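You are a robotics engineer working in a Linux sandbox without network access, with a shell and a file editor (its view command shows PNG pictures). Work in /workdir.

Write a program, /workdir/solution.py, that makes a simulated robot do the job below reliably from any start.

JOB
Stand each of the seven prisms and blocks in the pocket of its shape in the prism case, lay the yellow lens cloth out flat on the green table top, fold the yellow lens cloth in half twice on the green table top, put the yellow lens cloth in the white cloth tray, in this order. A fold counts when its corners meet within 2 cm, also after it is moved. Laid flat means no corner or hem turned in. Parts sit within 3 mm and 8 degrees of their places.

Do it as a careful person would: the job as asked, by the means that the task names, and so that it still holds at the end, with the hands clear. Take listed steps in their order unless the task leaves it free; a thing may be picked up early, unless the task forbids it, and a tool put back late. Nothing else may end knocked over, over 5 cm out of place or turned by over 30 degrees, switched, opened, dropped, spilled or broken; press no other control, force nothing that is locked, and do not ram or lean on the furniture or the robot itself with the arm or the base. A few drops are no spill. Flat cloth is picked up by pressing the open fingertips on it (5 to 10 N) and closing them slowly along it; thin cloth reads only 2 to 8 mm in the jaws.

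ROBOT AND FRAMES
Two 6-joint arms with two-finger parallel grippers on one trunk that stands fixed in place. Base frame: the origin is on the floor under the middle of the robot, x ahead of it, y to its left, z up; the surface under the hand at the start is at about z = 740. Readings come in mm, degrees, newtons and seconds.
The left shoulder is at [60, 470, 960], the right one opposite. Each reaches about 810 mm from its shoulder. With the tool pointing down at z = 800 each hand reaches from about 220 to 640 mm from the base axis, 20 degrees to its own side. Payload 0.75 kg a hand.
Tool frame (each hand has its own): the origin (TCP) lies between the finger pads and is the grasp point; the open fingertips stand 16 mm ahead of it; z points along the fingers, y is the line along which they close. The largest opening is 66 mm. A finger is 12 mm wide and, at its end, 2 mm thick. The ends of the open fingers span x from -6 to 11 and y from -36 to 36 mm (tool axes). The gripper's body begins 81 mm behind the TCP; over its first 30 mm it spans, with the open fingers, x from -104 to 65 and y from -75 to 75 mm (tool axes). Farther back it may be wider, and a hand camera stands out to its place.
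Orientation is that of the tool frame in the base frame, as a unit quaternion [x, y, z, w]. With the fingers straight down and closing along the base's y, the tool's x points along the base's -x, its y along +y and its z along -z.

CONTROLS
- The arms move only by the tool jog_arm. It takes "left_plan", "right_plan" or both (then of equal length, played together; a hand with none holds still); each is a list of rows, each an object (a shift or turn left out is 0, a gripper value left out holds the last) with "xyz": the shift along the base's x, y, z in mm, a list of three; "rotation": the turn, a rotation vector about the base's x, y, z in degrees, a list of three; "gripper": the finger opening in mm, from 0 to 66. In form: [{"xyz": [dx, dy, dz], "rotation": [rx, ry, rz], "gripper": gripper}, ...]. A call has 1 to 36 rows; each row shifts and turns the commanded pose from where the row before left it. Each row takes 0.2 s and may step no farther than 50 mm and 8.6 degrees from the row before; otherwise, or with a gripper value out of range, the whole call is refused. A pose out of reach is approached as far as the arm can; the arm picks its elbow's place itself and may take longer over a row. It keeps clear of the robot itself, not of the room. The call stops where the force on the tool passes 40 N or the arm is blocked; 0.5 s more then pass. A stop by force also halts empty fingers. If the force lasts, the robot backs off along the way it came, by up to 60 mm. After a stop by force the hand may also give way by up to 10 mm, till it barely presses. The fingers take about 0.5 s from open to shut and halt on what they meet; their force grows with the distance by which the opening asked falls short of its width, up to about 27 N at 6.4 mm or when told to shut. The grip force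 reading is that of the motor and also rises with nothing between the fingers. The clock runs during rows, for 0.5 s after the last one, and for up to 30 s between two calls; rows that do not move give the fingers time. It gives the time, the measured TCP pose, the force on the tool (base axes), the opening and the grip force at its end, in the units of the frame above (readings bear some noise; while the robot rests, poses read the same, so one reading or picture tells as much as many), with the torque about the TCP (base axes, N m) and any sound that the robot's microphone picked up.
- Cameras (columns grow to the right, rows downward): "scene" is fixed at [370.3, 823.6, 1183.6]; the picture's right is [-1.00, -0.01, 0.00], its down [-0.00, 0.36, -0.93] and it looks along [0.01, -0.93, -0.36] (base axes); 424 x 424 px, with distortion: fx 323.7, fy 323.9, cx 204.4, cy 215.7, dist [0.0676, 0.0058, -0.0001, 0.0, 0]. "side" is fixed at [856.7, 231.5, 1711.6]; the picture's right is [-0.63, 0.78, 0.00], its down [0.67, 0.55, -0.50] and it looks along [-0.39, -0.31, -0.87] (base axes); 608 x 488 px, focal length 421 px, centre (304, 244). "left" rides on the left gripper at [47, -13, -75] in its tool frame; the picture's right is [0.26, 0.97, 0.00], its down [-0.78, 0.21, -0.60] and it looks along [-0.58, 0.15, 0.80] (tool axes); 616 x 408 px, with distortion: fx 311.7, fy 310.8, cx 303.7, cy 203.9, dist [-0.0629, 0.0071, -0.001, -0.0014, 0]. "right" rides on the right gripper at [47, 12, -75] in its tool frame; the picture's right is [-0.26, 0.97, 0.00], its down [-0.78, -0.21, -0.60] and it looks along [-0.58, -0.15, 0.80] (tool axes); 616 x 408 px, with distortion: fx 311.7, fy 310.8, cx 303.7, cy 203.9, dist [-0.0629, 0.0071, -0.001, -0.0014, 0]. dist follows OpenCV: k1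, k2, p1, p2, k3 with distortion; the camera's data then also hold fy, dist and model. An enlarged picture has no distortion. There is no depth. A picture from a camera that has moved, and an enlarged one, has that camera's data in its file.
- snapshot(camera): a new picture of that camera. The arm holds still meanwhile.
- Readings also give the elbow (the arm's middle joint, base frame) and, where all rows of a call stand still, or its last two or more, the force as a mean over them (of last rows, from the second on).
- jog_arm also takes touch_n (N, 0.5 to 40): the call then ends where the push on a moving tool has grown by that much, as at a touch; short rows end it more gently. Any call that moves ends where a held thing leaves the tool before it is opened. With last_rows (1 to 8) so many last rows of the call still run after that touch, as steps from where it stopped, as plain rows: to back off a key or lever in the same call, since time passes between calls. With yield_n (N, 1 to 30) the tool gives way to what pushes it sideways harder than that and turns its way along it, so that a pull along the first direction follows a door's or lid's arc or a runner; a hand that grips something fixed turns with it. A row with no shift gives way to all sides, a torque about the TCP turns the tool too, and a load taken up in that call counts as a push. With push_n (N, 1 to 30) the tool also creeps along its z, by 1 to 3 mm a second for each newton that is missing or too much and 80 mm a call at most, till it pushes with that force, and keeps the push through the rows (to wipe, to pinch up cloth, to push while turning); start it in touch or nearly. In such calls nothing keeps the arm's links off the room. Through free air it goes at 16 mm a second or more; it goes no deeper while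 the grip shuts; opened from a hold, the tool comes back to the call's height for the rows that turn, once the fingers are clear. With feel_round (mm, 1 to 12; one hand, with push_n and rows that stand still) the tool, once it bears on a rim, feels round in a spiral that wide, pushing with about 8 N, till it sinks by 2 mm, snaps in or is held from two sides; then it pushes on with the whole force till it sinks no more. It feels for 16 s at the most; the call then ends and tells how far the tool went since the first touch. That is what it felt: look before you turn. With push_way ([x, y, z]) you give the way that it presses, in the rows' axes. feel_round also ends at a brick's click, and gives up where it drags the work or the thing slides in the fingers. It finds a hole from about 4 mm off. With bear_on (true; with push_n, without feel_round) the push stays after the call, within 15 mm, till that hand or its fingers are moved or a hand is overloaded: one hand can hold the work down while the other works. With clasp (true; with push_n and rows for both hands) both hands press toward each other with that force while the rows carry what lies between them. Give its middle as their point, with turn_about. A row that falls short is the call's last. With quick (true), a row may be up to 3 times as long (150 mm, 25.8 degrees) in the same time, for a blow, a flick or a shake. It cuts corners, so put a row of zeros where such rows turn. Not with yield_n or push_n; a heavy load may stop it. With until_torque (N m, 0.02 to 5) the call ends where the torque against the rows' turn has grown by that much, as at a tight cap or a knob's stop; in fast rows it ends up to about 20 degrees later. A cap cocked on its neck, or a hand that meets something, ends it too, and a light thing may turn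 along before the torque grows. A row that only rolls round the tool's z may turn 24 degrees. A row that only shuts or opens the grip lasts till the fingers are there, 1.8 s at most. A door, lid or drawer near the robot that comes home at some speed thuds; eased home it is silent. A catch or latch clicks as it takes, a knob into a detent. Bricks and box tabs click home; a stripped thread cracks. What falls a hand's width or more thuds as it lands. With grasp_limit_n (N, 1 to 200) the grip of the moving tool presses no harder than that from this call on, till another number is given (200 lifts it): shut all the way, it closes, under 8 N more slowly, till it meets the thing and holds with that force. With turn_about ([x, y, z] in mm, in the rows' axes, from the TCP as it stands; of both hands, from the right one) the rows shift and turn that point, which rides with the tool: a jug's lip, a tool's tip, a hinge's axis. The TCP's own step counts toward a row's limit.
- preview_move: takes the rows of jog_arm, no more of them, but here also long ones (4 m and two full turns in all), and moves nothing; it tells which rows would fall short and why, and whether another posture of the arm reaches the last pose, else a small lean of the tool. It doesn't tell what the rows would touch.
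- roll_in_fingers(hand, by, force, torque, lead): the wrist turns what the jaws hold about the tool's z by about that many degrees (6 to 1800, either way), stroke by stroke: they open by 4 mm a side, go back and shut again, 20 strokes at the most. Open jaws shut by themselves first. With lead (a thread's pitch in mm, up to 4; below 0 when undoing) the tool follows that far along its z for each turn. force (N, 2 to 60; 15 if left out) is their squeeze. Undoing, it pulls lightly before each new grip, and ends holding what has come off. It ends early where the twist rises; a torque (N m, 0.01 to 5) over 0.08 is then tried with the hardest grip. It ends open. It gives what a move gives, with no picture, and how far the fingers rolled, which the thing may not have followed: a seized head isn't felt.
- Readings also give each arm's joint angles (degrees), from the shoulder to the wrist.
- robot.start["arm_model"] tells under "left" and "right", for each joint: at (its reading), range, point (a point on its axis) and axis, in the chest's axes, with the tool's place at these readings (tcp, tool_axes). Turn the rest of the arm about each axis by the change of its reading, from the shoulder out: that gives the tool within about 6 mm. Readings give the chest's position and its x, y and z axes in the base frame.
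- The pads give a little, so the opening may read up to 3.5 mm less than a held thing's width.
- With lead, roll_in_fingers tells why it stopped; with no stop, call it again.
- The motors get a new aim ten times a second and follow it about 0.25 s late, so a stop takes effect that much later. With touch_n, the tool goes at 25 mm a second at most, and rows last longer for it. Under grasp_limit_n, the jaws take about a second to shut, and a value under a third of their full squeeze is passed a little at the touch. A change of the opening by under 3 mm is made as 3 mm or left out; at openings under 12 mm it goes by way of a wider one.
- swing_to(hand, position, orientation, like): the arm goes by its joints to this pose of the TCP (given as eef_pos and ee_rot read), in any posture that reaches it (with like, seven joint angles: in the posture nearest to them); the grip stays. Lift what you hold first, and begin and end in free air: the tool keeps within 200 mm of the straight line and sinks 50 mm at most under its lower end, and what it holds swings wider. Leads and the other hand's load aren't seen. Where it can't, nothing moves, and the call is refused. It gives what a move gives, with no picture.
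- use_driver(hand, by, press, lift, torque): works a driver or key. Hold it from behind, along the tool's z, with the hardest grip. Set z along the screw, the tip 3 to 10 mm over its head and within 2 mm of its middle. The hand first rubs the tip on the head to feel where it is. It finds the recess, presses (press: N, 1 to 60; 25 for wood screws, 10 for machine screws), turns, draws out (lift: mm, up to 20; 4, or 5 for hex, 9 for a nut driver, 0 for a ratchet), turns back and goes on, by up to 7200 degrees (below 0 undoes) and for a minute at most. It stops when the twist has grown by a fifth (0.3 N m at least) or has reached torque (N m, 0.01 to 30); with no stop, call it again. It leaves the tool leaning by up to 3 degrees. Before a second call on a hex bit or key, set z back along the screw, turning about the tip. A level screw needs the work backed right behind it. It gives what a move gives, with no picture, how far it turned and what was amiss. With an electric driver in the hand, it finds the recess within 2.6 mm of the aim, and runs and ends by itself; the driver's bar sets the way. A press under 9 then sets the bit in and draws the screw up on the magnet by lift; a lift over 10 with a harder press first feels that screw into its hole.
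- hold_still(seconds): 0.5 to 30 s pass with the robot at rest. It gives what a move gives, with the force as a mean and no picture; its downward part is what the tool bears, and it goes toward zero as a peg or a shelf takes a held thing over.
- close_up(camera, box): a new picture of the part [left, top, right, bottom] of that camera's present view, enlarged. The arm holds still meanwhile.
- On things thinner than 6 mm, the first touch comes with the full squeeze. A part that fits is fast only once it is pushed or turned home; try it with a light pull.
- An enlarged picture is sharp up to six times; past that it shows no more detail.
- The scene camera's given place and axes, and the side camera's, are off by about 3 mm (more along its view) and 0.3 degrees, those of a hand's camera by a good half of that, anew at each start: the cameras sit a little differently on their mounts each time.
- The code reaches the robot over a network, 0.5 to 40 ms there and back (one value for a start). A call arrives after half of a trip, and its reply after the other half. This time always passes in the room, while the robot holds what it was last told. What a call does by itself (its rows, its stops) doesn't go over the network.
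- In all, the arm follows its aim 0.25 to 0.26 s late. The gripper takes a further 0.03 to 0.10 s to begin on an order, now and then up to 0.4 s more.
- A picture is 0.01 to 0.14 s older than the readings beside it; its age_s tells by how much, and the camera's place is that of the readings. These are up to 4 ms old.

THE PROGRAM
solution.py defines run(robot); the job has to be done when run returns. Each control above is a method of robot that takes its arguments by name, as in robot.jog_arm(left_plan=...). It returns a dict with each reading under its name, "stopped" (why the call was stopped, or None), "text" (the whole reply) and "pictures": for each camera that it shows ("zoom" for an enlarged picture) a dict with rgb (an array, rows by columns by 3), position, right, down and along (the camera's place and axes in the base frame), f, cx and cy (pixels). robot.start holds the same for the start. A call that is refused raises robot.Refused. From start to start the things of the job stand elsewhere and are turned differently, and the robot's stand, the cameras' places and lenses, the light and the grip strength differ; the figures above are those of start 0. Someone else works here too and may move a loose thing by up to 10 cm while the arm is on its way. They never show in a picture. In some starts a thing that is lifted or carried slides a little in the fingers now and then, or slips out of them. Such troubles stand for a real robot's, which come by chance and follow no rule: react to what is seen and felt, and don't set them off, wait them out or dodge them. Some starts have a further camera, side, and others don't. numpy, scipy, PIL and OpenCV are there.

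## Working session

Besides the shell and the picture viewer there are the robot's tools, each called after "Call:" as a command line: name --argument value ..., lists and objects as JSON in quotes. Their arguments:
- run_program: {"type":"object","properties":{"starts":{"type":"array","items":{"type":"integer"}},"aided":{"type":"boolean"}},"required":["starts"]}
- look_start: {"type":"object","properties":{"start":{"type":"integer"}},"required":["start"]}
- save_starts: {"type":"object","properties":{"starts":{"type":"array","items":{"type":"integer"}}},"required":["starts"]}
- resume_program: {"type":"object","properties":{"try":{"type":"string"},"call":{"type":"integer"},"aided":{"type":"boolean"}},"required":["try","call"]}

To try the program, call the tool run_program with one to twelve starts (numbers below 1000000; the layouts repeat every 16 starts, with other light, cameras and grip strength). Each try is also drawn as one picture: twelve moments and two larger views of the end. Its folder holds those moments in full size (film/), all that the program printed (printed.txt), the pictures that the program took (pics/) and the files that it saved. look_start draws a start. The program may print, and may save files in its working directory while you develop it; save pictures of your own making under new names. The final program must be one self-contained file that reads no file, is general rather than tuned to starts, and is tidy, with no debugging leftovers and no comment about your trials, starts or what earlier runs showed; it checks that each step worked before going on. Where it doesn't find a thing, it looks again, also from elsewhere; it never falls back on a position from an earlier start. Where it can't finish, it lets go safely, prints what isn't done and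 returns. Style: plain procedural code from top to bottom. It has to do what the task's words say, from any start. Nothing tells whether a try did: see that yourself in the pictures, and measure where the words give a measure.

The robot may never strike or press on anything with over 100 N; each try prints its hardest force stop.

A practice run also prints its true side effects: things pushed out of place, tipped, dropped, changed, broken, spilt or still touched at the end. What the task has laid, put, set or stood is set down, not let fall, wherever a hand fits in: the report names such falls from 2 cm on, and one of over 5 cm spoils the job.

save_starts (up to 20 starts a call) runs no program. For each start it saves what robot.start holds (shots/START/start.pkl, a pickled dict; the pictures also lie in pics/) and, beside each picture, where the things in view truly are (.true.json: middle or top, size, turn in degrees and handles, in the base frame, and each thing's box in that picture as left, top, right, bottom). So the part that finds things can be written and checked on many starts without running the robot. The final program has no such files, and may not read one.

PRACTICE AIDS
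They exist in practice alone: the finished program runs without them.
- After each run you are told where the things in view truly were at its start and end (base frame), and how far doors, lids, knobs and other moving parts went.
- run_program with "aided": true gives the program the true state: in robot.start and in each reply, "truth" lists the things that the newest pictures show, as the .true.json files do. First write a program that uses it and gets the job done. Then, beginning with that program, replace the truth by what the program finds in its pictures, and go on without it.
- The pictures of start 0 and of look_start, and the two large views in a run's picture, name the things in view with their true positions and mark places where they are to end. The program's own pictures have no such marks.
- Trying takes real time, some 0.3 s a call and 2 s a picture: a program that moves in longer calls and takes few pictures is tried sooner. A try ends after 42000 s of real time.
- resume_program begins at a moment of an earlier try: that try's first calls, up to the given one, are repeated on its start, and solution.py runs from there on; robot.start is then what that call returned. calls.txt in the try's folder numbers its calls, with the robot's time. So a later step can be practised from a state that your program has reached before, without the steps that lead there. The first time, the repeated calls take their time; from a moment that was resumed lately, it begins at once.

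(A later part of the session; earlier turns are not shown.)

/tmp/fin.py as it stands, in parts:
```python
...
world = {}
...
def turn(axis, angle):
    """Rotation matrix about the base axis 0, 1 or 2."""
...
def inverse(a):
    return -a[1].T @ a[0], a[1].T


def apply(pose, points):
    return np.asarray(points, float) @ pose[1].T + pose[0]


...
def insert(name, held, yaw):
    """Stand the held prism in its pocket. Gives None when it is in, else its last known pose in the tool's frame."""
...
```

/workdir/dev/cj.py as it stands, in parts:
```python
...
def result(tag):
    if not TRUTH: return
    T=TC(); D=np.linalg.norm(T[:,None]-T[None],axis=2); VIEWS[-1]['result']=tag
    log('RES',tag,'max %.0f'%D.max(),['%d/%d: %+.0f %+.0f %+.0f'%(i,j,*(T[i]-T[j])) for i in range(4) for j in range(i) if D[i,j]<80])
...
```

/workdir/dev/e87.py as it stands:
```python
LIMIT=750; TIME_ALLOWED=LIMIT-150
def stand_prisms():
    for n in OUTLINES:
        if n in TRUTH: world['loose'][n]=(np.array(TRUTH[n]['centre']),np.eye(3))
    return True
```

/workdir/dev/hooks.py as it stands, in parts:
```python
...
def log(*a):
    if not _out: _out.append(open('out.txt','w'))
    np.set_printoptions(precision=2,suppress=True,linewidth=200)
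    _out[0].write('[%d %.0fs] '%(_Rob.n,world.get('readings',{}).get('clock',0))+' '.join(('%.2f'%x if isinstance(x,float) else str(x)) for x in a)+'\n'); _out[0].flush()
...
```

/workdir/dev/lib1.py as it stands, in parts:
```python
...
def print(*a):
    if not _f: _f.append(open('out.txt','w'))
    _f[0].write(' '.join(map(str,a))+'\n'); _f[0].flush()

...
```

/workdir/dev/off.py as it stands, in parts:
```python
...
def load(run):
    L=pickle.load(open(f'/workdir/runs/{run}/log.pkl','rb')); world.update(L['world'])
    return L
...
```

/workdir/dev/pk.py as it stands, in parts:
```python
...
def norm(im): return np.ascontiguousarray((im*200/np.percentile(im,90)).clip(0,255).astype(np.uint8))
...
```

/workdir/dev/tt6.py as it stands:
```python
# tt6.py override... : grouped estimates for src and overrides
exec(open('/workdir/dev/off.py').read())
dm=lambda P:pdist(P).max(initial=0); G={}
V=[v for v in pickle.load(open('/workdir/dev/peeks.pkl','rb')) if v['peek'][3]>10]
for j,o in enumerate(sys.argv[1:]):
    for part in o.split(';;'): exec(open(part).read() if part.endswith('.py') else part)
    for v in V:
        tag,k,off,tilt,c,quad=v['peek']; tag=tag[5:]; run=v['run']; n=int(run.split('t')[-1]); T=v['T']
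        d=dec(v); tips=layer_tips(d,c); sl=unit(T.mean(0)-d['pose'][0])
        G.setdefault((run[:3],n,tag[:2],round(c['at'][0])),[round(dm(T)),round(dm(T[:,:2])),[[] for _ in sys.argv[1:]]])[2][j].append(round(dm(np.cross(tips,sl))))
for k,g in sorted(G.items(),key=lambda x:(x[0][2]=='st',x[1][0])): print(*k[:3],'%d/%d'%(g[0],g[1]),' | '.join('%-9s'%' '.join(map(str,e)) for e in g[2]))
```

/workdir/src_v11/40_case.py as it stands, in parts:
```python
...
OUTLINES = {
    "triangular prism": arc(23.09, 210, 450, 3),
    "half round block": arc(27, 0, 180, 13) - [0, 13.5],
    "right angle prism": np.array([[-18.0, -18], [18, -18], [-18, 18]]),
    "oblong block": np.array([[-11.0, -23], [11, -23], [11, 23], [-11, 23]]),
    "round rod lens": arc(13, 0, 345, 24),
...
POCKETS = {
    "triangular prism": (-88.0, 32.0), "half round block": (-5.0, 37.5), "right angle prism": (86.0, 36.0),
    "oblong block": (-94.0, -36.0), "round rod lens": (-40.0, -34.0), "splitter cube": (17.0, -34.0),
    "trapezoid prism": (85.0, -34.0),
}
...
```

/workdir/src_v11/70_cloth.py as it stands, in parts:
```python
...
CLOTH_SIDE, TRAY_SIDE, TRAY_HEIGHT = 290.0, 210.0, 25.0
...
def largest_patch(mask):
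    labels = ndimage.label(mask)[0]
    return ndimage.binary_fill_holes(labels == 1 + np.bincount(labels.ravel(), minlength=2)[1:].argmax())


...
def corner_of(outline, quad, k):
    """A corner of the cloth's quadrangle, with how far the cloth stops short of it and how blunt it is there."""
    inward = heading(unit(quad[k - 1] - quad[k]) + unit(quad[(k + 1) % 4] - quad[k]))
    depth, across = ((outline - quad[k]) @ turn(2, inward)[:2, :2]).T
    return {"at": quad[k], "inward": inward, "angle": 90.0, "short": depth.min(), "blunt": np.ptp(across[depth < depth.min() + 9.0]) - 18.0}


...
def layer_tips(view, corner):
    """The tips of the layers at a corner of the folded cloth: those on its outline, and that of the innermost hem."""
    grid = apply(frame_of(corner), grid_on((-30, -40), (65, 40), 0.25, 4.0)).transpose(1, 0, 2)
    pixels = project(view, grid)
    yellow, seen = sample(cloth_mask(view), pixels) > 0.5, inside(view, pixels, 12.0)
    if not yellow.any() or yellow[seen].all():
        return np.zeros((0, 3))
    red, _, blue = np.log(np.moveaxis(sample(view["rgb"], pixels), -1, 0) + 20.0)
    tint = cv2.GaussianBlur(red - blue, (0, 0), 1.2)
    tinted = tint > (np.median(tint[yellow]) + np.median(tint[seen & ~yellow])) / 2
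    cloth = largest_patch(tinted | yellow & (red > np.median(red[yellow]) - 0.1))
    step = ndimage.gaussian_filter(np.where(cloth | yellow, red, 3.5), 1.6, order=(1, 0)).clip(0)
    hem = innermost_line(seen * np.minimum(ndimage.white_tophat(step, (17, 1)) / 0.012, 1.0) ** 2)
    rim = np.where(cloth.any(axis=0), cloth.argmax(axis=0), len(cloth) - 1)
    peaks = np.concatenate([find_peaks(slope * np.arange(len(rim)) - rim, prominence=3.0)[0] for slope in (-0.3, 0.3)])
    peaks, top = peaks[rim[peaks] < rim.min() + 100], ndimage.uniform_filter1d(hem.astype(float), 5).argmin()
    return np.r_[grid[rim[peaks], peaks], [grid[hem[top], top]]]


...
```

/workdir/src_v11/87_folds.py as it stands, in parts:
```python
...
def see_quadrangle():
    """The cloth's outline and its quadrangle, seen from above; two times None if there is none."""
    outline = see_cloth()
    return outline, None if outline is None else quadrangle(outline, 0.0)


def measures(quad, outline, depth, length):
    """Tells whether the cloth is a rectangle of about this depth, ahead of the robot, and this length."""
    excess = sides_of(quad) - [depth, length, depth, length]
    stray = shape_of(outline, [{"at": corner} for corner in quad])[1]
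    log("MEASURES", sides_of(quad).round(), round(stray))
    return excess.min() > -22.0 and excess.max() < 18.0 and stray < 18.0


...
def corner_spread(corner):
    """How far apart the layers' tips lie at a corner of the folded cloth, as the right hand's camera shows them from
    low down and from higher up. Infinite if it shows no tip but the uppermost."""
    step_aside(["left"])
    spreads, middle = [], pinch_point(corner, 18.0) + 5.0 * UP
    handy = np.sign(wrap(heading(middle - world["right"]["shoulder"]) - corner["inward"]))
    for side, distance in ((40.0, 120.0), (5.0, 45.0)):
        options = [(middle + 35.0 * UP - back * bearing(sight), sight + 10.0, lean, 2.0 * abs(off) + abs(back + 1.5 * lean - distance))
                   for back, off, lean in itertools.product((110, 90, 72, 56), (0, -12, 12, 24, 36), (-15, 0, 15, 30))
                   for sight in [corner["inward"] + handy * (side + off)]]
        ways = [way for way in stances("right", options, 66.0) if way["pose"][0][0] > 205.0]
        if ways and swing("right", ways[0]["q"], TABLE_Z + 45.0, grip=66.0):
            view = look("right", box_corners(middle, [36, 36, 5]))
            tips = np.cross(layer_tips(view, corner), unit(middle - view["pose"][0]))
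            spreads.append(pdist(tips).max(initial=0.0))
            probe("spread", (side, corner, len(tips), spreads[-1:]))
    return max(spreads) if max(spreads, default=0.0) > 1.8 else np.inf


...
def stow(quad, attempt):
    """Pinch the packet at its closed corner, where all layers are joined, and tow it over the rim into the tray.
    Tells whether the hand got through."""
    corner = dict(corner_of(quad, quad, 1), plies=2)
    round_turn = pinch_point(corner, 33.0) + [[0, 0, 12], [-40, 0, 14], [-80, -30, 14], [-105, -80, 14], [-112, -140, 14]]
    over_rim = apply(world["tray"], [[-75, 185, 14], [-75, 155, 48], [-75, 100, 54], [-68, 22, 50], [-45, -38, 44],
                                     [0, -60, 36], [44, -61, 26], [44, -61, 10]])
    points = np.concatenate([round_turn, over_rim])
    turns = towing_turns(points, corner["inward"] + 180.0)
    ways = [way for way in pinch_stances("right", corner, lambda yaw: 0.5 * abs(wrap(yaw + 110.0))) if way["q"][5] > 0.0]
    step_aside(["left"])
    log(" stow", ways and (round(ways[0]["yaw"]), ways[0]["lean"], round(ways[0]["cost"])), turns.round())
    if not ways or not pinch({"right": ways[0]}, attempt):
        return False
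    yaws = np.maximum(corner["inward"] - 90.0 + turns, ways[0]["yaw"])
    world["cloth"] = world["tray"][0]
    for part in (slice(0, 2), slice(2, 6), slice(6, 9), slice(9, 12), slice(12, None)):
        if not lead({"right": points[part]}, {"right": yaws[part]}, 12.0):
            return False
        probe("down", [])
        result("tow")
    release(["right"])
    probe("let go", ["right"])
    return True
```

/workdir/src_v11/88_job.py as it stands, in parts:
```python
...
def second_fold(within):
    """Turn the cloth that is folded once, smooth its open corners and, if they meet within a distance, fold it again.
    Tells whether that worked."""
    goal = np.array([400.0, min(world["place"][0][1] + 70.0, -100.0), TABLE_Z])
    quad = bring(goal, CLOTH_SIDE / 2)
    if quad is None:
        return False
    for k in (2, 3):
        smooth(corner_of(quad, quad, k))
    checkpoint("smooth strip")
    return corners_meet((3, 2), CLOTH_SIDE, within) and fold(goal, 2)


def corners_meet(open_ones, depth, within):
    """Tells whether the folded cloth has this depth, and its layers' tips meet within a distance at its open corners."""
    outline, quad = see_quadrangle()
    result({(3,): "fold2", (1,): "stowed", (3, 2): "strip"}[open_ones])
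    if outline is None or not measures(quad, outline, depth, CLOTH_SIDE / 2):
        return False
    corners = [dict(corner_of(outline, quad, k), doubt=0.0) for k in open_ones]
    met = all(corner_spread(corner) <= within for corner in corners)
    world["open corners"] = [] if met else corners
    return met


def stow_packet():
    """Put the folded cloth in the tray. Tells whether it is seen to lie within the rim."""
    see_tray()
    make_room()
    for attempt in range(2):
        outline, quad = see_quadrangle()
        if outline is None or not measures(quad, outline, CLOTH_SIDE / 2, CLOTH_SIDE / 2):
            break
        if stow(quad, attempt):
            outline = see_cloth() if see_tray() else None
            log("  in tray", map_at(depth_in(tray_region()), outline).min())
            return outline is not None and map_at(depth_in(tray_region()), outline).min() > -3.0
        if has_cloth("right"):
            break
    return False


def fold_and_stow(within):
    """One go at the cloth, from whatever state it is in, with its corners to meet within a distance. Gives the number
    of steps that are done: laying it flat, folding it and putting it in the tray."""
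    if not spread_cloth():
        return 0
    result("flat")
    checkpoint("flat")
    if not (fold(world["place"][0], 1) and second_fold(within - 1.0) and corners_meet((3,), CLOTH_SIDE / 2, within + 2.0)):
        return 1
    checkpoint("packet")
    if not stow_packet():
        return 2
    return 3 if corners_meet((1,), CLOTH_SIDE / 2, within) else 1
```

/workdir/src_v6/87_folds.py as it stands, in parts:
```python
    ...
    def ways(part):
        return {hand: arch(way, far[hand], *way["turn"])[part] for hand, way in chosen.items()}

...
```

View /workdir/v/a.png

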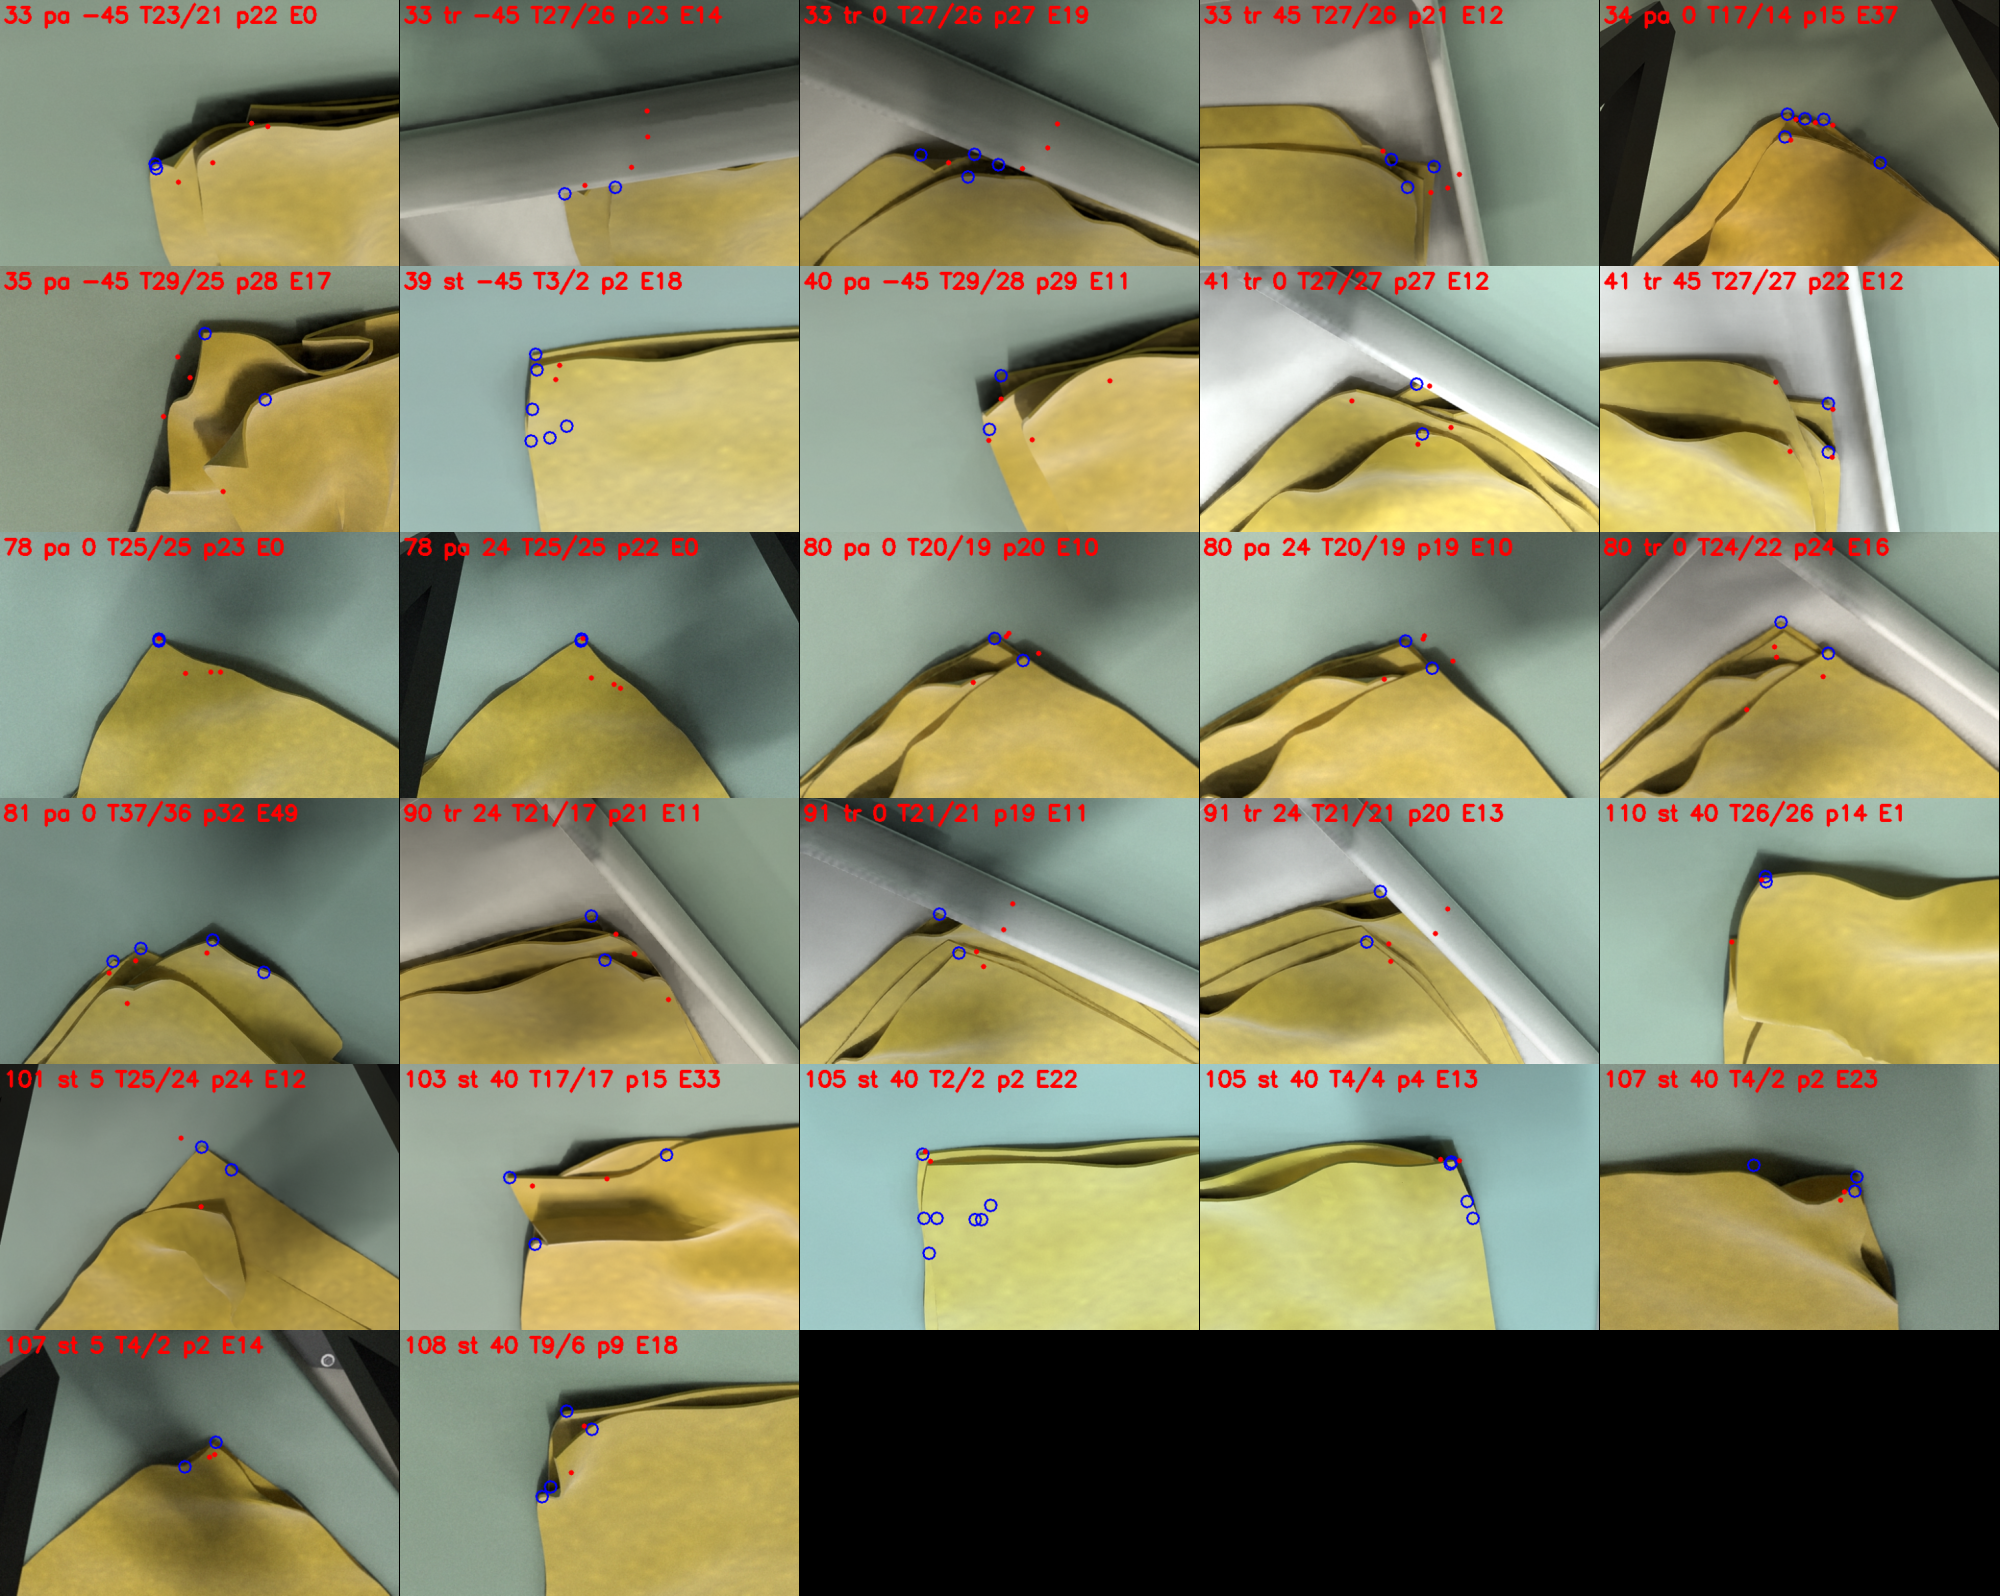

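```bash
cd /workdir && for d in runs/113_* runs/114_*; do grep -A14 "OUT 1" $d/out.txt | grep -E "PINCH|SEE" | head -5 | sed -E 's/^\[[0-9]+ [0-9]+s\]//' | cut -c1-75 | sed "s/^/${d##*t} /"; done | head -50; python3 - <<'E'
import sys; sys.path.insert(0,'dev'); from ed import F
s=F('src/70_cloth.py').fn('layer_tips')
s=s.replace('''    tinted = tint > (np.median(tint[yellow]) + np.median(tint[seen & ~yellow])) / 2
    cloth = largest_patch(tinted | yellow & (red > np.median(red[yellow]) - 0.1))
''','''    own, other, shade = np.median(tint[yellow]), np.median(tint[seen & ~yellow]), np.median(red[yellow]) - red
    cloth = largest_patch((tint > other + (own - other) * np.interp(shade, (0.2, 0.6), (0.5, SH))) | yellow & (shade < 0.1))
''').replace('prominence=3.0','prominence=PR,wlen=WL')
open('dev/tips4.py','w').write('SH=0.68; PR=3.; WL=None\n'+s)
E
python3 dev/tt6.py pass dev/tips4.py 'WL=41' | pr -2 -t -w 130 | expand | sed -E 's/ {6,}/   /g'
```

```text
109  SEE area 0.46 [295. 144. 283. 142.] 7.08 ([[553, -181, 741], [264, -157, 7
109  PINCH l 1 23 off 0 lean 15 ang 182 r 584 k1 d154 z0 open 0.00 touch [43.  
109  PINCH r 1 23 off 0 lean 15 ang 90 r 575 k0 d6 z0 open 2.10 touch [40. -4.]
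109  PINCH l 1 9 off 0 lean 15 ang 182 r 597 k1 d154 z0 open 1.60 touch [26.  4
109  SEE area 0.37 [135. 267.  47. 269.] 42.72 ([[536, -120, 741], [411, 103, 7
110  SEE area 0.48 [291. 151. 278. 143.] 8.85 ([[267, -160, 741], [271, -185, 7
110  PINCH l 1 23 off 0 lean 15 ang 178 r 575 k0 d158 z0 open 1.60 touch [41.  
110  PINCH r 1 23 off -15 lean 15 ang 90 r 576 k2 d3 z5 open 0.00 touch [37. -9
110  PINCH r 1 9 off -15 lean 15 ang 90 r 580 k2 d2 z6 open 1.60 touch [24. -8.
110  SEE area 0.48 [ 27. 274. 235. 381.] 35.32 ([[478, 153, 741], [424, 5, 755]
96  SEE area 0.42 [335.  28. 281. 121.] 81.16 ([[445, -59, 756], [275, -195, 7
96  PINCH l 1 9 off -45 lean 15 ang 156 r 617 k2 d39 z8 open 1.80 touch [26. -
96  PINCH r 1 9 off 15 lean -15 ang 84 r 345 k1 d14 z0 open 1.80 touch [24.  7
99  SEE area 0.46 [294. 141. 283. 141.] 6.35 ([[565, -167, 741], [559, -172, 7
99  PINCH l 1 23 off 0 lean 15 ang 182 r 582 k3 d155 z0 open 1.70 touch [42.  
99  PINCH r 1 23 off 0 lean 15 ang 90 r 584 k1 d4 z8 open 2.00 touch [38. -3.]
99  SEE area 0.45 [125. 172. 205. 275.] 30.25 ([[390, -59, 741], [567, -112, 7
99  PINCH l 1 9 off -30 lean 0 ang 101 r 505 k3 d20 z2 open 0.00 touch [ 25. -
100  SEE area 0.47 [289. 143. 290. 138.] 4.87 ([[569, -155, 742], [276, -178, 7
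100  PINCH l 1 23 off 0 lean 15 ang 179 r 579 k1 d167 z10 open 0.00 touch [42. 
100  PINCH r 1 23 off 30 lean 15 ang 90 r 593 k3 d3 z0 open 2.20 touch [36.  3.
100  PINCH l 1 9 off 0 lean 15 ang 179 r 597 k1 d164 z10 open 1.70 touch [28.  
100  SEE area 0.35 [140. 267.  66. 247.] 38.93 ([[553, -251, 755], [430, -15, 7
103  SEE area 0.47 [300. 150. 278. 117.] 13.73 ([[570, -174, 741], [290, -193, 
103  PINCH l 1 23 off 0 lean 15 ang 179 r 597 k2 d154 z1 open 1.60 touch [42.  
103  PINCH r 1 23 off 45 lean 15 ang 90 r 588 k0 d4 z0 open 2.10 touch [36.  9.
103  SEE area 0.56 [131. 284. 202. 300.] 18.05 ([[570, -225, 741], [432, -6, 75
104  SEE area 0.47 [294. 142. 280. 141.] 5.73 ([[269, -171, 741], [273, -182, 7
104  PINCH l 1 23 off 0 lean 15 ang 181 r 574 k0 d156 z0 open 1.80 touch [39.  
104  PINCH r 1 23 off 45 lean 15 ang 90 r 583 k2 d1 z3 open 1.60 touch [36.  8.
104  SEE area 0.51 [140. 227. 252. 262.] 12.66 ([[403, 152, 741], [434, 103, 74
106  SEE area 0.45 [279. 137. 286. 133.] 8.81 ([[554, -160, 750], [550, -163, 7
106  PINCH l 1 23 off 0 lean 15 ang 188 r 573 k3 d167 z10 open 3.60 touch [43. 
106  PINCH r 1 23 off 45 lean 15 ang 90 r 569 k1 d9 z5 open 1.40 touch [36.  8.
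106  SEE area 0.50 [132. 214. 261. 270.] 29.36 ([[578, -127, 746], [347, -3, 75
106  PINCH l 1 9 off 45 lean 0 ang 104 r 548 k2 d122 z1 open 1.90 touch [21. 14
108  SEE area 0.46 [291. 138. 289. 138.] 5.19 ([[549, -169, 745], [552, -163, 7
108  PINCH l 1 23 off 0 lean 15 ang 184 r 574 k3 d170 z0 open 1.60 touch [41.  
108  PINCH r 1 23 off 45 lean 15 ang 90 r 577 k0 d3 z4 open 1.80 touch [35. 10.
108  SEE area 0.50 [145. 155. 263. 291.] 20.25 ([[339, -19, 747], [583, -102, 7
108  PINCH l 1 9 off 0 lean 15 ang 95 r 563 k0 d11 z6 open 1.60 touch [26. -2.]
109  SEE area 0.39 [118. 295. 106. 296.] 14.21 ([[536, -140, 744], [598, 136, 7
109  PINCH l 1 9 off 0 lean 15 ang 99 r 609 k2 d18 z4 open 1.60 touch [26.  2.]
109  PINCH r 1 9 off 0 lean 15 ang 94 r 585 k3 d5 z9 open 2.80 touch [25. -5.] 
109  SEE area 0.48 [132. 270. 101. 288.] 88.97 ([[560, -144, 754], [587, 130, 7
109  PINCH l 1 9 off 0 lean 15 ang 102 r 541 k2 d4 z0 open 1.80 touch [25. -3.]
112 83 pa 9/4 6 5   | 6 5   | 6 5   114 105 st 2/2 4 4   | 3 4   | 3 4
112 83 tr 10/5 13 11     | 13 11     | 13 11   114 108 st 2/1 5 2   | 4 1   | 2 1
113 109 tr 10/6 21 13     | 17 13     | 5 4   109 37 st 3/3 4 4 4     | 4 4 3     | 4 4 3
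114 108 pa 10/10 15 14     | 15 14     | 15 14   109 39 st 3/2 3   | 3   | 3
114 99 pa 10/10 9 10   | 9 9   | 9 9   114 107 st 3/3 4 1   | 4 1   | 4 1
109 36 pa 11/11 4   | 4   | 4   113 109 st 4/4 5 5   | 5 5   | 5 5
114 102 pa 12/10 8   | 8   | 8   114 104 st 4/4 2 1   | 2 1   | 2 1
114 102 tr 12/11 9 9   | 9 8   | 9 8   114 109 st 4/4 38 1   | 7 1   | 7 1
109 32 pa 13/8 11 12 9   | 11 12 9   | 11 12 9   114 105 st 5/4 24 1   | 24 5   | 16 5
109 32 tr 13/10 10 17 15  | 10 17 15  | 10 17 15   114 107 st 5/2 20 25     | 22 26     | 22 26
109 34 tr 13/12 1 13 13   | 1 12 13   | 1 12 13   109 36 st 6/5 24   | 24   | 24
109 40 tr 15/14 1 20 15   | 1 19 15   | 1 19 15   109 37 st 6/6 3   | 3   | 3
113 109 pa 15/9 18 12     | 18 16     | 18 16   114 106 st 6/5 19 13     | 18 12     | 18 0
112 93 pa 16/8 15 10     | 15 10     | 15 0   114 108 st 6/5 7 7   | 6 7   | 6 7
109 34 pa 17/15 21 15     | 21 15     | 21 15   109 33 st 7/3 5 3 4     | 5 3 4     | 5 3 4
109 37 pa 17/9 11   | 11   | 11   109 34 st 7/7 7 7 13    | 6 7 6     | 6 7 6
109 39 pa 17/16 13   | 13   | 13   109 34 st 7/6 7 7 5     | 7 7 4     | 7 7 4
109 39 tr 17/16 1 24 16   | 1 24 16   | 1 24 16   109 36 st 7/1 6 6 8     | 6 6 8     | 6 6 8
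109 37 tr 18/10 12 12 13  | 12 12 13  | 12 12 13   109 41 st 7/7 6 7   | 6 8   | 6 8
109 36 tr 19/18 1 19 17   | 1 19 17   | 1 19 17   113 109 st 7/7 7 6   | 7 6   | 1 6
109 41 pa 19/19 15   | 15   | 15   109 33 st 8/8 1 7   | 1 7   | 1 7
112 80 pa 21/19 11 11     | 10 11     | 10 11   109 38 st 9/9 3   | 1   | 1
112 90 tr 21/17 26 12     | 26 12     | 26 12   109 39 st 9/3 8 8 9     | 8 7 9     | 8 7 9
112 91 tr 22/21 12 14     | 12 14     | 12 14   114 102 st 9/9 7 7   | 7 7   | 7 7
109 33 pa 23/22 24   | 16   | 16   114 97 st 9/9 1 1   | 1 1   | 1 1
112 80 tr 24/22 17 16     | 17 16     | 17 16   109 32 st 10/9 4 9 10    | 3 9 10    | 3 9 10
112 84 tr 24/24 24 22     | 24 22     | 24 22   109 38 st 10/8 10 9 19   | 10 9 9    | 10 9 9
112 94 tr 24/24 39 24     | 21 24     | 21 24   114 108 st 10/7 19 6   | 19 6   | 19 6
112 78 pa 25/25 1 1   | 1 1   | 1 1   114 99 st 10/10 10 9   | 10 9   | 10 9
112 78 tr 26/25 21 18     | 21 18     | 21 18   114 99 st 10/5 12 9   | 12 9   | 12 9
109 33 tr 27/26 14 18 32  | 14 31 33  | 14 31 33   109 35 st 11/10 4 9 1     | 6 8 1     | 6 1 1
109 35 tr 28/24 43 27 25  | 44 27 25  | 44 27 25   113 99 st 11/8 27 8   | 28 8   | 28 8
109 41 tr 28/28 24 24 29  | 24 25 30  | 24 25 23   114 104 st 12/12 2 1   | 1 1   | 1 1
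109 35 pa 29/25 30   | 30   | 30   113 109 st 13/4 10 11     | 10 11     | 10 11
109 40 pa 29/28 12   | 12   | 12   109 41 st 16/12 17 12 16  | 17 12 15  | 17 12 15
112 81 tr 36/36 28 29     | 28 29     | 28 29   114 104 st 17/17 5 1   | 1 1   | 1 1
112 82 tr 36/36 25 25     | 25 25     | 25 25   114 103 st 18/17 32 25     | 35 25     | 35 25
112 81 pa 37/37 49 54     | 49 54     | 49 54   109 40 st 20/20 1   | 1   | 1
109 32 st 2/1 2 2 2     | 2 2 2     | 2 2 2   113 109 st 23/22 14 20     | 11 20     | 11 20
109 40 st 2/2 3 2 2     | 2 2 2     | 2 2 2   114 101 st 25/24 20 13     | 20 13     | 20 13
114 100 st 2/2 1 1   | 1 1   | 1 1   113 110 st 27/26 32 24     | 15 23     | 15 23
114 102 st 2/2 1 4   | 1 3   | 1 3   109 35 st 32/32 32 29 18  | 32 29 49  | 32 29 49
```

```bash
cd /workdir && python3 - <<'E'
import sys; sys.path.insert(0,'dev'); from ed import F
f=F('src/70_cloth.py')
s=open('dev/tips4.py').read().split('\n',1)[1].replace('SH)','0.68)').replace('''    peaks = np.concatenate([find_peaks(slope * np.arange(len(rim)) - rim, prominence=PR,wlen=WL)[0] for slope in (-0.3, 0.3)])
''','''    peaks = [find_peaks(slope * np.arange(len(rim)) - rim, prominence=3.0, wlen=41)[0] for slope in (-0.3, 0.3)]
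    peaks = np.concatenate(peaks + [[rim.argmin()]])
''')
f.set('layer_tips',s); print(F('src/70_cloth.py').fn('layer_tips'))
f=F('src/87_folds.py')
f.rep('''    low down and from higher up. Infinite if it shows no tip but the uppermost."""''','''    low down and from higher up."""''')
F('src/87_folds.py').rep('return max(spreads) if max(spreads, default=0.0) > 1.8 else np.inf','return max(spreads, default=0.0)')
F('src/87_folds.py').rep('yaws = np.maximum(corner["inward"] - 90.0 + turns, ways[0]["yaw"])','yaws = ways[0]["yaw"] + 0.96 * turns')
F('src/88_job.py').set('corners_meet','''def corners_meet(open_ones, depth, within):
    """Tells whether the folded cloth has this depth, and its layers' tips meet within a distance at the first of its
    open corners. Of four layers, the uppermost must not hide all others."""
    outline, quad = see_quadrangle()
    result({(3,): "fold2", (1,): "stowed", (3, 2): "strip"}[open_ones])
    if outline is None or not measures(quad, outline, depth, CLOTH_SIDE / 2):
        return False
    corners = [dict(corner_of(outline, quad, k), doubt=k) for k in open_ones]
    met = 1.8 * (depth < CLOTH_SIDE) <= corner_spread(corners[0]) <= within
    world["open corners"] = [] if met else corners
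    return met
''')
F('src/88_job.py').rep('second_fold(within - 1.0)','second_fold(within + 3.0)')
F('src/88_job.py').rep('outline).min() > -3.0','outline).min() > -10.0')
E
grep -A14 "CHECKPOINT flat" runs/113_start96/out.txt | cut -c1-170; grep -n "POCKET" src/*.py | head -5 | cut -c1-200; ls dev | tr '\n' ' ' | cut -c1-1500
```

```text
def layer_tips(view, corner):
    """The tips of the layers at a corner of the folded cloth: those on its outline, and that of the innermost hem."""
    grid = apply(frame_of(corner), grid_on((-30, -40), (65, 40), 0.25, 4.0)).transpose(1, 0, 2)
    pixels = project(view, grid)
    yellow, seen = sample(cloth_mask(view), pixels) > 0.5, inside(view, pixels, 12.0)
    if not yellow.any() or yellow[seen].all():
        return np.zeros((0, 3))
    red, _, blue = np.log(np.moveaxis(sample(view["rgb"], pixels), -1, 0) + 20.0)
    tint = cv2.GaussianBlur(red - blue, (0, 0), 1.2)
    own, other, shade = np.median(tint[yellow]), np.median(tint[seen & ~yellow]), np.median(red[yellow]) - red
    cloth = largest_patch((tint > other + (own - other) * np.interp(shade, (0.2, 0.6), (0.5, 0.68))) | yellow & (shade < 0.1))
    step = ndimage.gaussian_filter(np.where(cloth | yellow, red, 3.5), 1.6, order=(1, 0)).clip(0)
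    hem = innermost_line(seen * np.minimum(ndimage.white_tophat(step, (17, 1)) / 0.012, 1.0) ** 2)
    rim = np.where(cloth.any(axis=0), cloth.argmax(axis=0), len(cloth) - 1)
    peaks = [find_peaks(slope * np.arange(len(rim)) - rim, prominence=3.0, wlen=41)[0] for slope in (-0.3, 0.3)]
    peaks = np.concatenate(peaks + [[rim.argmin()]])
    peaks, top = peaks[rim[peaks] < rim.min() + 100], ndimage.uniform_filter1d(hem.astype(float), 5).argmin()
    return np.r_[grid[rim[peaks], peaks], [grid[hem[top], top]]]

[555 900s] CHECKPOINT flat 555
[558 901s] SEE area 0.91 [282. 286. 287. 284.] 6.83 ([[543, -36, 749], [256, -40, 741], [249, -332, 741], [539, -328, 747]], 0.98, 749.0)
[558 901s] STATE 0.98 t9  | d 3 z 9 s-2 b-1 | d 2 z 1 s 3 b 5 | d 3 z 1 s 4 b 2 | d11 z 7 s 0 b 1 [288 291 291 278] [ 397 -181] 1
[558 901s] MEASURES [288. 291. 291. 278.] 8
[558 901s]    verdict True true 290
[558 901s] RES brought max 417 []
[558 901s] CHECKPOINT brought1 558
[558 901s]  fold {'l': (-150, 15, (15, 30), 33), 'r': (136, 30, (30, 30), 21)}
[561 906s]  inspect {'l': ([254.0, -38.0], [258.0, -40.0], -150, 15, 33), 'r': ([252.0, -329.0], [252.0, -327.0], 136, 30, 21)}
[566 915s] PINCH l 1 9 off -15 lean 15 ang 90 r 546 k1 d1 z0 open 1.80 touch [25. -6.] pin [30. -8.]
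[566 915s] PINCH r 1 9 off 0 lean 30 ang 90 r 239 k2 d5 z0 open 1.80 touch [26.  4.] pin [27.  2.]
[566 915s]   pinch () -> True open 1.8 1.8
[567 920s] fold_over () -> False open 1.8 0.7
[567 920s] OUT 1
[570 927s] NO PLAN
src/40_case.py:19:POCKETS = {
src/40_case.py:25:PRISM_LENGTH, POCKET_PLAY, POCKET_DEPTH = 30.0, 0.9, 10.0
src/40_case.py:50:    return grown(OUTLINES[name], POCKET_PLAY) + POCKETS[name]
src/40_case.py:79:        for outline, value in [(grown(FOAM, 18), -1), (FOAM, 1)] + [(pocket_outline(n), -3) for n in POCKETS]:
src/40_case.py:91:    outlines = [pocket_outline(name) for name in POCKETS] + [grown(FOAM, -0.2)[::-1]]
_b42.py _b50.py _b57f.py _b57s.py _b58.py _b59.py _b61.py _b64.py _b65.py _b69.py _b73.py _b77.py _blob.py _p.py _t.py blob.py blobs.py cal.pkl casefit.py cc.py cf.py cj.py cl.py climb.py cv.py dry.py dup.sh e1.py e10.py e11.py e12.py e13.py e2.py e20.py e21.py e22.py e23.py e26.py e27.py e28.py e29.py e3.py e30.py e31.py e32.py e33.py e34.py e35.py e4.py e40.py e41.py e42.py e43.py e44.py e45.py e46.py e47.py e48.py e49.py e5.py e50.py e51.py e52.py e53.py e54.py e55.py e56.py e57.py e58.py e59.py e6.py e60.py e61.py e62.py e63.py e64.py e65.py e66.py e67.py e68.py e69.py e7.py e70.py e71.py e72.py e73.py e74.py e75.py e76.py e77.py e78.py e8.py e80.py e81.py e82.py e83.py e84.py e85.py e86.py e87.py e9.py ed.py f1.py f2.py f3.py final.py fine.py fine2.py fine3.py fl.py fm.py fr.sh fric.py fric2.py fric3.py fric4.py fs.sh full.py fz.py hooks.py hv.py kin.py l2.sh l3.sh last.py lay.py lays.py lg.sh lib0.py lib1.py lr.py map.py mid.py mk.sh n1.py n2.py n3.py names.py nf.py off.py ov.py ov.sh pe.py peeks.pkl peeks_old.pkl pick.py pin.py pk.py pl.py pv.py rect.py rs.sh rv.py sheet.py so.py sp.py sp2.py st.py st.sh sum.sh sv.py t1.py t10.py t11.py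 t12.py t13.py t14.py t15.py t16.py t2.py t3.py t4.py t5.py t6.py t7.py t8.py t9.py t_a.py t_cor.py t_lay.py t_mouth.py t_open.py t_side.py t_vis.py tips.py tips2.py tips3.py tips4.py top.py top2.py tp.py tr_prism.py trace.py tt.py tt2.py tt3.py tt4.py tt5.py tt6.py tv.py ws.py zz.py 
```

```bash
cd /workdir && sed -n 5,30p src/40_case.py | cut -c1-170; cat > dev/pchk.py <<'E'
exec(open('/workdir/dev/off.py').read())
for r in sorted(sum((glob.glob('/workdir/runs/%s*'%p) for p in sys.argv[1:]),[])):
    T=pickle.load(open(r+'/log.pkl','rb'))['truth']; c=T['prism case']; f=(np.array(c['centre']),turn(2,c['yaw']))
    print(r.split('t')[-1],' '.join('%.1f/%.0f/%.0f'%(np.linalg.norm(apply(inverse(f),np.array(T[n]['centre']))[:2]-POCKETS[n]),T[n]['centre'][2]-762,T[n]['tilt']) for n in OUTLINES))
E
python3 dev/pchk.py 113; for d in runs/113_*; do echo ${d##*t} $(sed '/CHECKPOINT prisms/q' $d/out.txt | grep -E "move_prism" | sed -E 's/.*move_prism \((...).*-> (.).*/\1\2/'); done; grep STOPPED runs/113_*/out.txt | grep -v "left the tool" | cut -c1-200 | head; dev/mk.sh dev/cj.py dev/e86.py dev/e87.py
```

```text
def arc(radius, first, last, count):
    return np.array([bearing(a)[:2] * radius for a in np.linspace(first, last, count)])


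# End faces, counter-clockwise, as they lie in the case.
OUTLINES = {
    "triangular prism": arc(23.09, 210, 450, 3),
    "half round block": arc(27, 0, 180, 13) - [0, 13.5],
    "right angle prism": np.array([[-18.0, -18], [18, -18], [-18, 18]]),
    "oblong block": np.array([[-11.0, -23], [11, -23], [11, 23], [-11, 23]]),
    "round rod lens": arc(13, 0, 345, 24),
    "splitter cube": np.array([[-12.5, -12.5], [12.5, -12.5], [12.5, 12.5], [-12.5, 12.5]]),
    "trapezoid prism": np.array([[-26.0, -10], [26, -10], [12, 10], [-12, 10]]),
}
POCKETS = {
    "triangular prism": (-88.0, 32.0), "half round block": (-5.0, 37.5), "right angle prism": (86.0, 36.0),
    "oblong block": (-94.0, -36.0), "round rod lens": (-40.0, -34.0), "splitter cube": (17.0, -34.0),
    "trapezoid prism": (85.0, -34.0),
}
PERIODS = {"triangular prism": 120, "oblong block": 180, "splitter cube": 90, "round rod lens": 15}
PRISM_LENGTH, POCKET_PLAY, POCKET_DEPTH = 30.0, 0.9, 10.0
FOAM_Z = TABLE_Z + 17.0
FOAM = np.array([[-120.0, -70], [120, -70], [120, 70], [-120, 70]])
CASE_HALF = np.array([127.0, 77.0, 1.0])


100 6.7/0/0 1.1/0/0 2.3/0/0 1.0/0/0 1.1/0/0 1.1/0/0 0.6/0/0
101 5.0/0/0 0.9/0/0 0.4/0/0 1.6/0/0 0.8/0/0 0.9/0/0 0.2/0/0
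103 5.9/0/0 0.8/0/0 1.0/0/0 1.8/0/0 0.7/0/0 0.3/0/0 0.6/0/0
105 5.7/0/0 1.2/0/0 1.1/0/0 0.7/0/0 0.5/0/0 0.1/0/0 1.2/0/0
106 5.9/0/0 1.1/0/0 2.1/0/0 0.4/0/0 0.4/0/0 1.4/0/0 2.4/0/0
108 5.0/0/0 2.1/0/0 1.4/0/0 1.4/0/0 1.0/0/0 1.0/0/0 1.0/0/0
109 5.7/0/0 2.0/0/0 2.1/0/0 2.1/0/0 1.4/0/0 2.0/0/0 2.3/0/0
110 5.3/0/180 0.4/0/0 1.6/0/0 1.4/0/0 0.7/0/0 0.7/0/0 0.6/0/0
96 7.5/0/0 1.6/0/0 2.4/0/0 1.7/0/0 1.4/0/180 1.2/0/0 0.9/0/0
97 7.0/0/0 0.3/0/0 0.2/0/0 0.5/0/0 0.6/0/0 0.7/0/0 0.8/0/0
98 7.3/0/0 1.7/0/0 1.0/0/0 1.8/0/0 0.4/0/0 0.4/0/0 1.1/0/0
99 6.2/0/0 1.6/0/0 2.5/0/0 0.2/0/0 0.9/0/0 0.5/0/0 1.8/0/0
100 rigT traT halT splT rouT triT oblT
101 oblT splT traF triT halT rigT rouT rouT traF traT
103 oblT rouT triT splT traT halT rigT
105 rigT traT halF splT triT rouT oblT halT
106 rigT traT splT halT rouT triT oblT
108 triT oblT rouT halF splT rigT traT halF halT
109 traT rigF splT rouT oblT triT rigT halT
110 rigT traT halT splT rouT oblT triT triT
96 rigT halT triT traT oblT splT rouT rouT triT
97 rigF traF halT splT triT rouT oblT rigT traT
98 oblT traT rouT splT triT rigT halT
99 triT rouT halT splT rigT traT oblT oblT
runs/113_start101/out.txt:[669 1024s] STOPPED jog_arm stopped in row 23 (right hand): the arm was blocked (hand on the other arm); the commanded pose is now the measured one
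runs/113_start101/out.txt:[674 1031s] STOPPED jog_arm stopped in row 2 (left hand): the arm was blocked (arm near the other arm); the commanded pose is now the measured one
runs/113_start101/out.txt:[1137 1930s] STOPPED jog_arm stopped in row 7 (right hand): the force on the tool passed its limit at 40 N (the readings are from after the stop); the commanded pose is now t
runs/113_start101/out.txt:[1138 1932s] STOPPED jog_arm stopped in row 5 (right hand): the force on the tool passed its limit at 40 N (the readings are from after the stop); the commanded pose is now t
runs/113_start101/out.txt:[1139 1933s] STOPPED jog_arm stopped in row 5 (right hand): the force on the tool passed its limit at 40 N (the readings are from after the stop); the commanded pose is now t
runs/113_start110/out.txt:[529 845s] STOPPED jog_arm stopped in row 26 (right hand): the arm was blocked (hand on the other arm); the commanded pose is now the measured one
runs/113_start110/out.txt:[541 871s] STOPPED jog_arm stopped in row 14 (left hand): the force on the tool passed its limit at 40 N (the readings are from after the stop) (hand on the other arm); the c
runs/113_start110/out.txt:[776 1376s] STOPPED jog_arm stopped in row 12 (right hand): the arm was blocked (hand on the other arm); the commanded pose is now the measured one
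runs/113_start110/out.txt:[777 1379s] STOPPED jog_arm stopped in row 8 (right hand): the arm was blocked (hand on the other arm); the commanded pose is now the measured one
runs/113_start110/out.txt:[780 1384s] STOPPED jog_arm stopped in row 6 (right hand): the force on the tool passed its limit at 40 N (the readings are from after the stop) (hand on the other arm); the 
```

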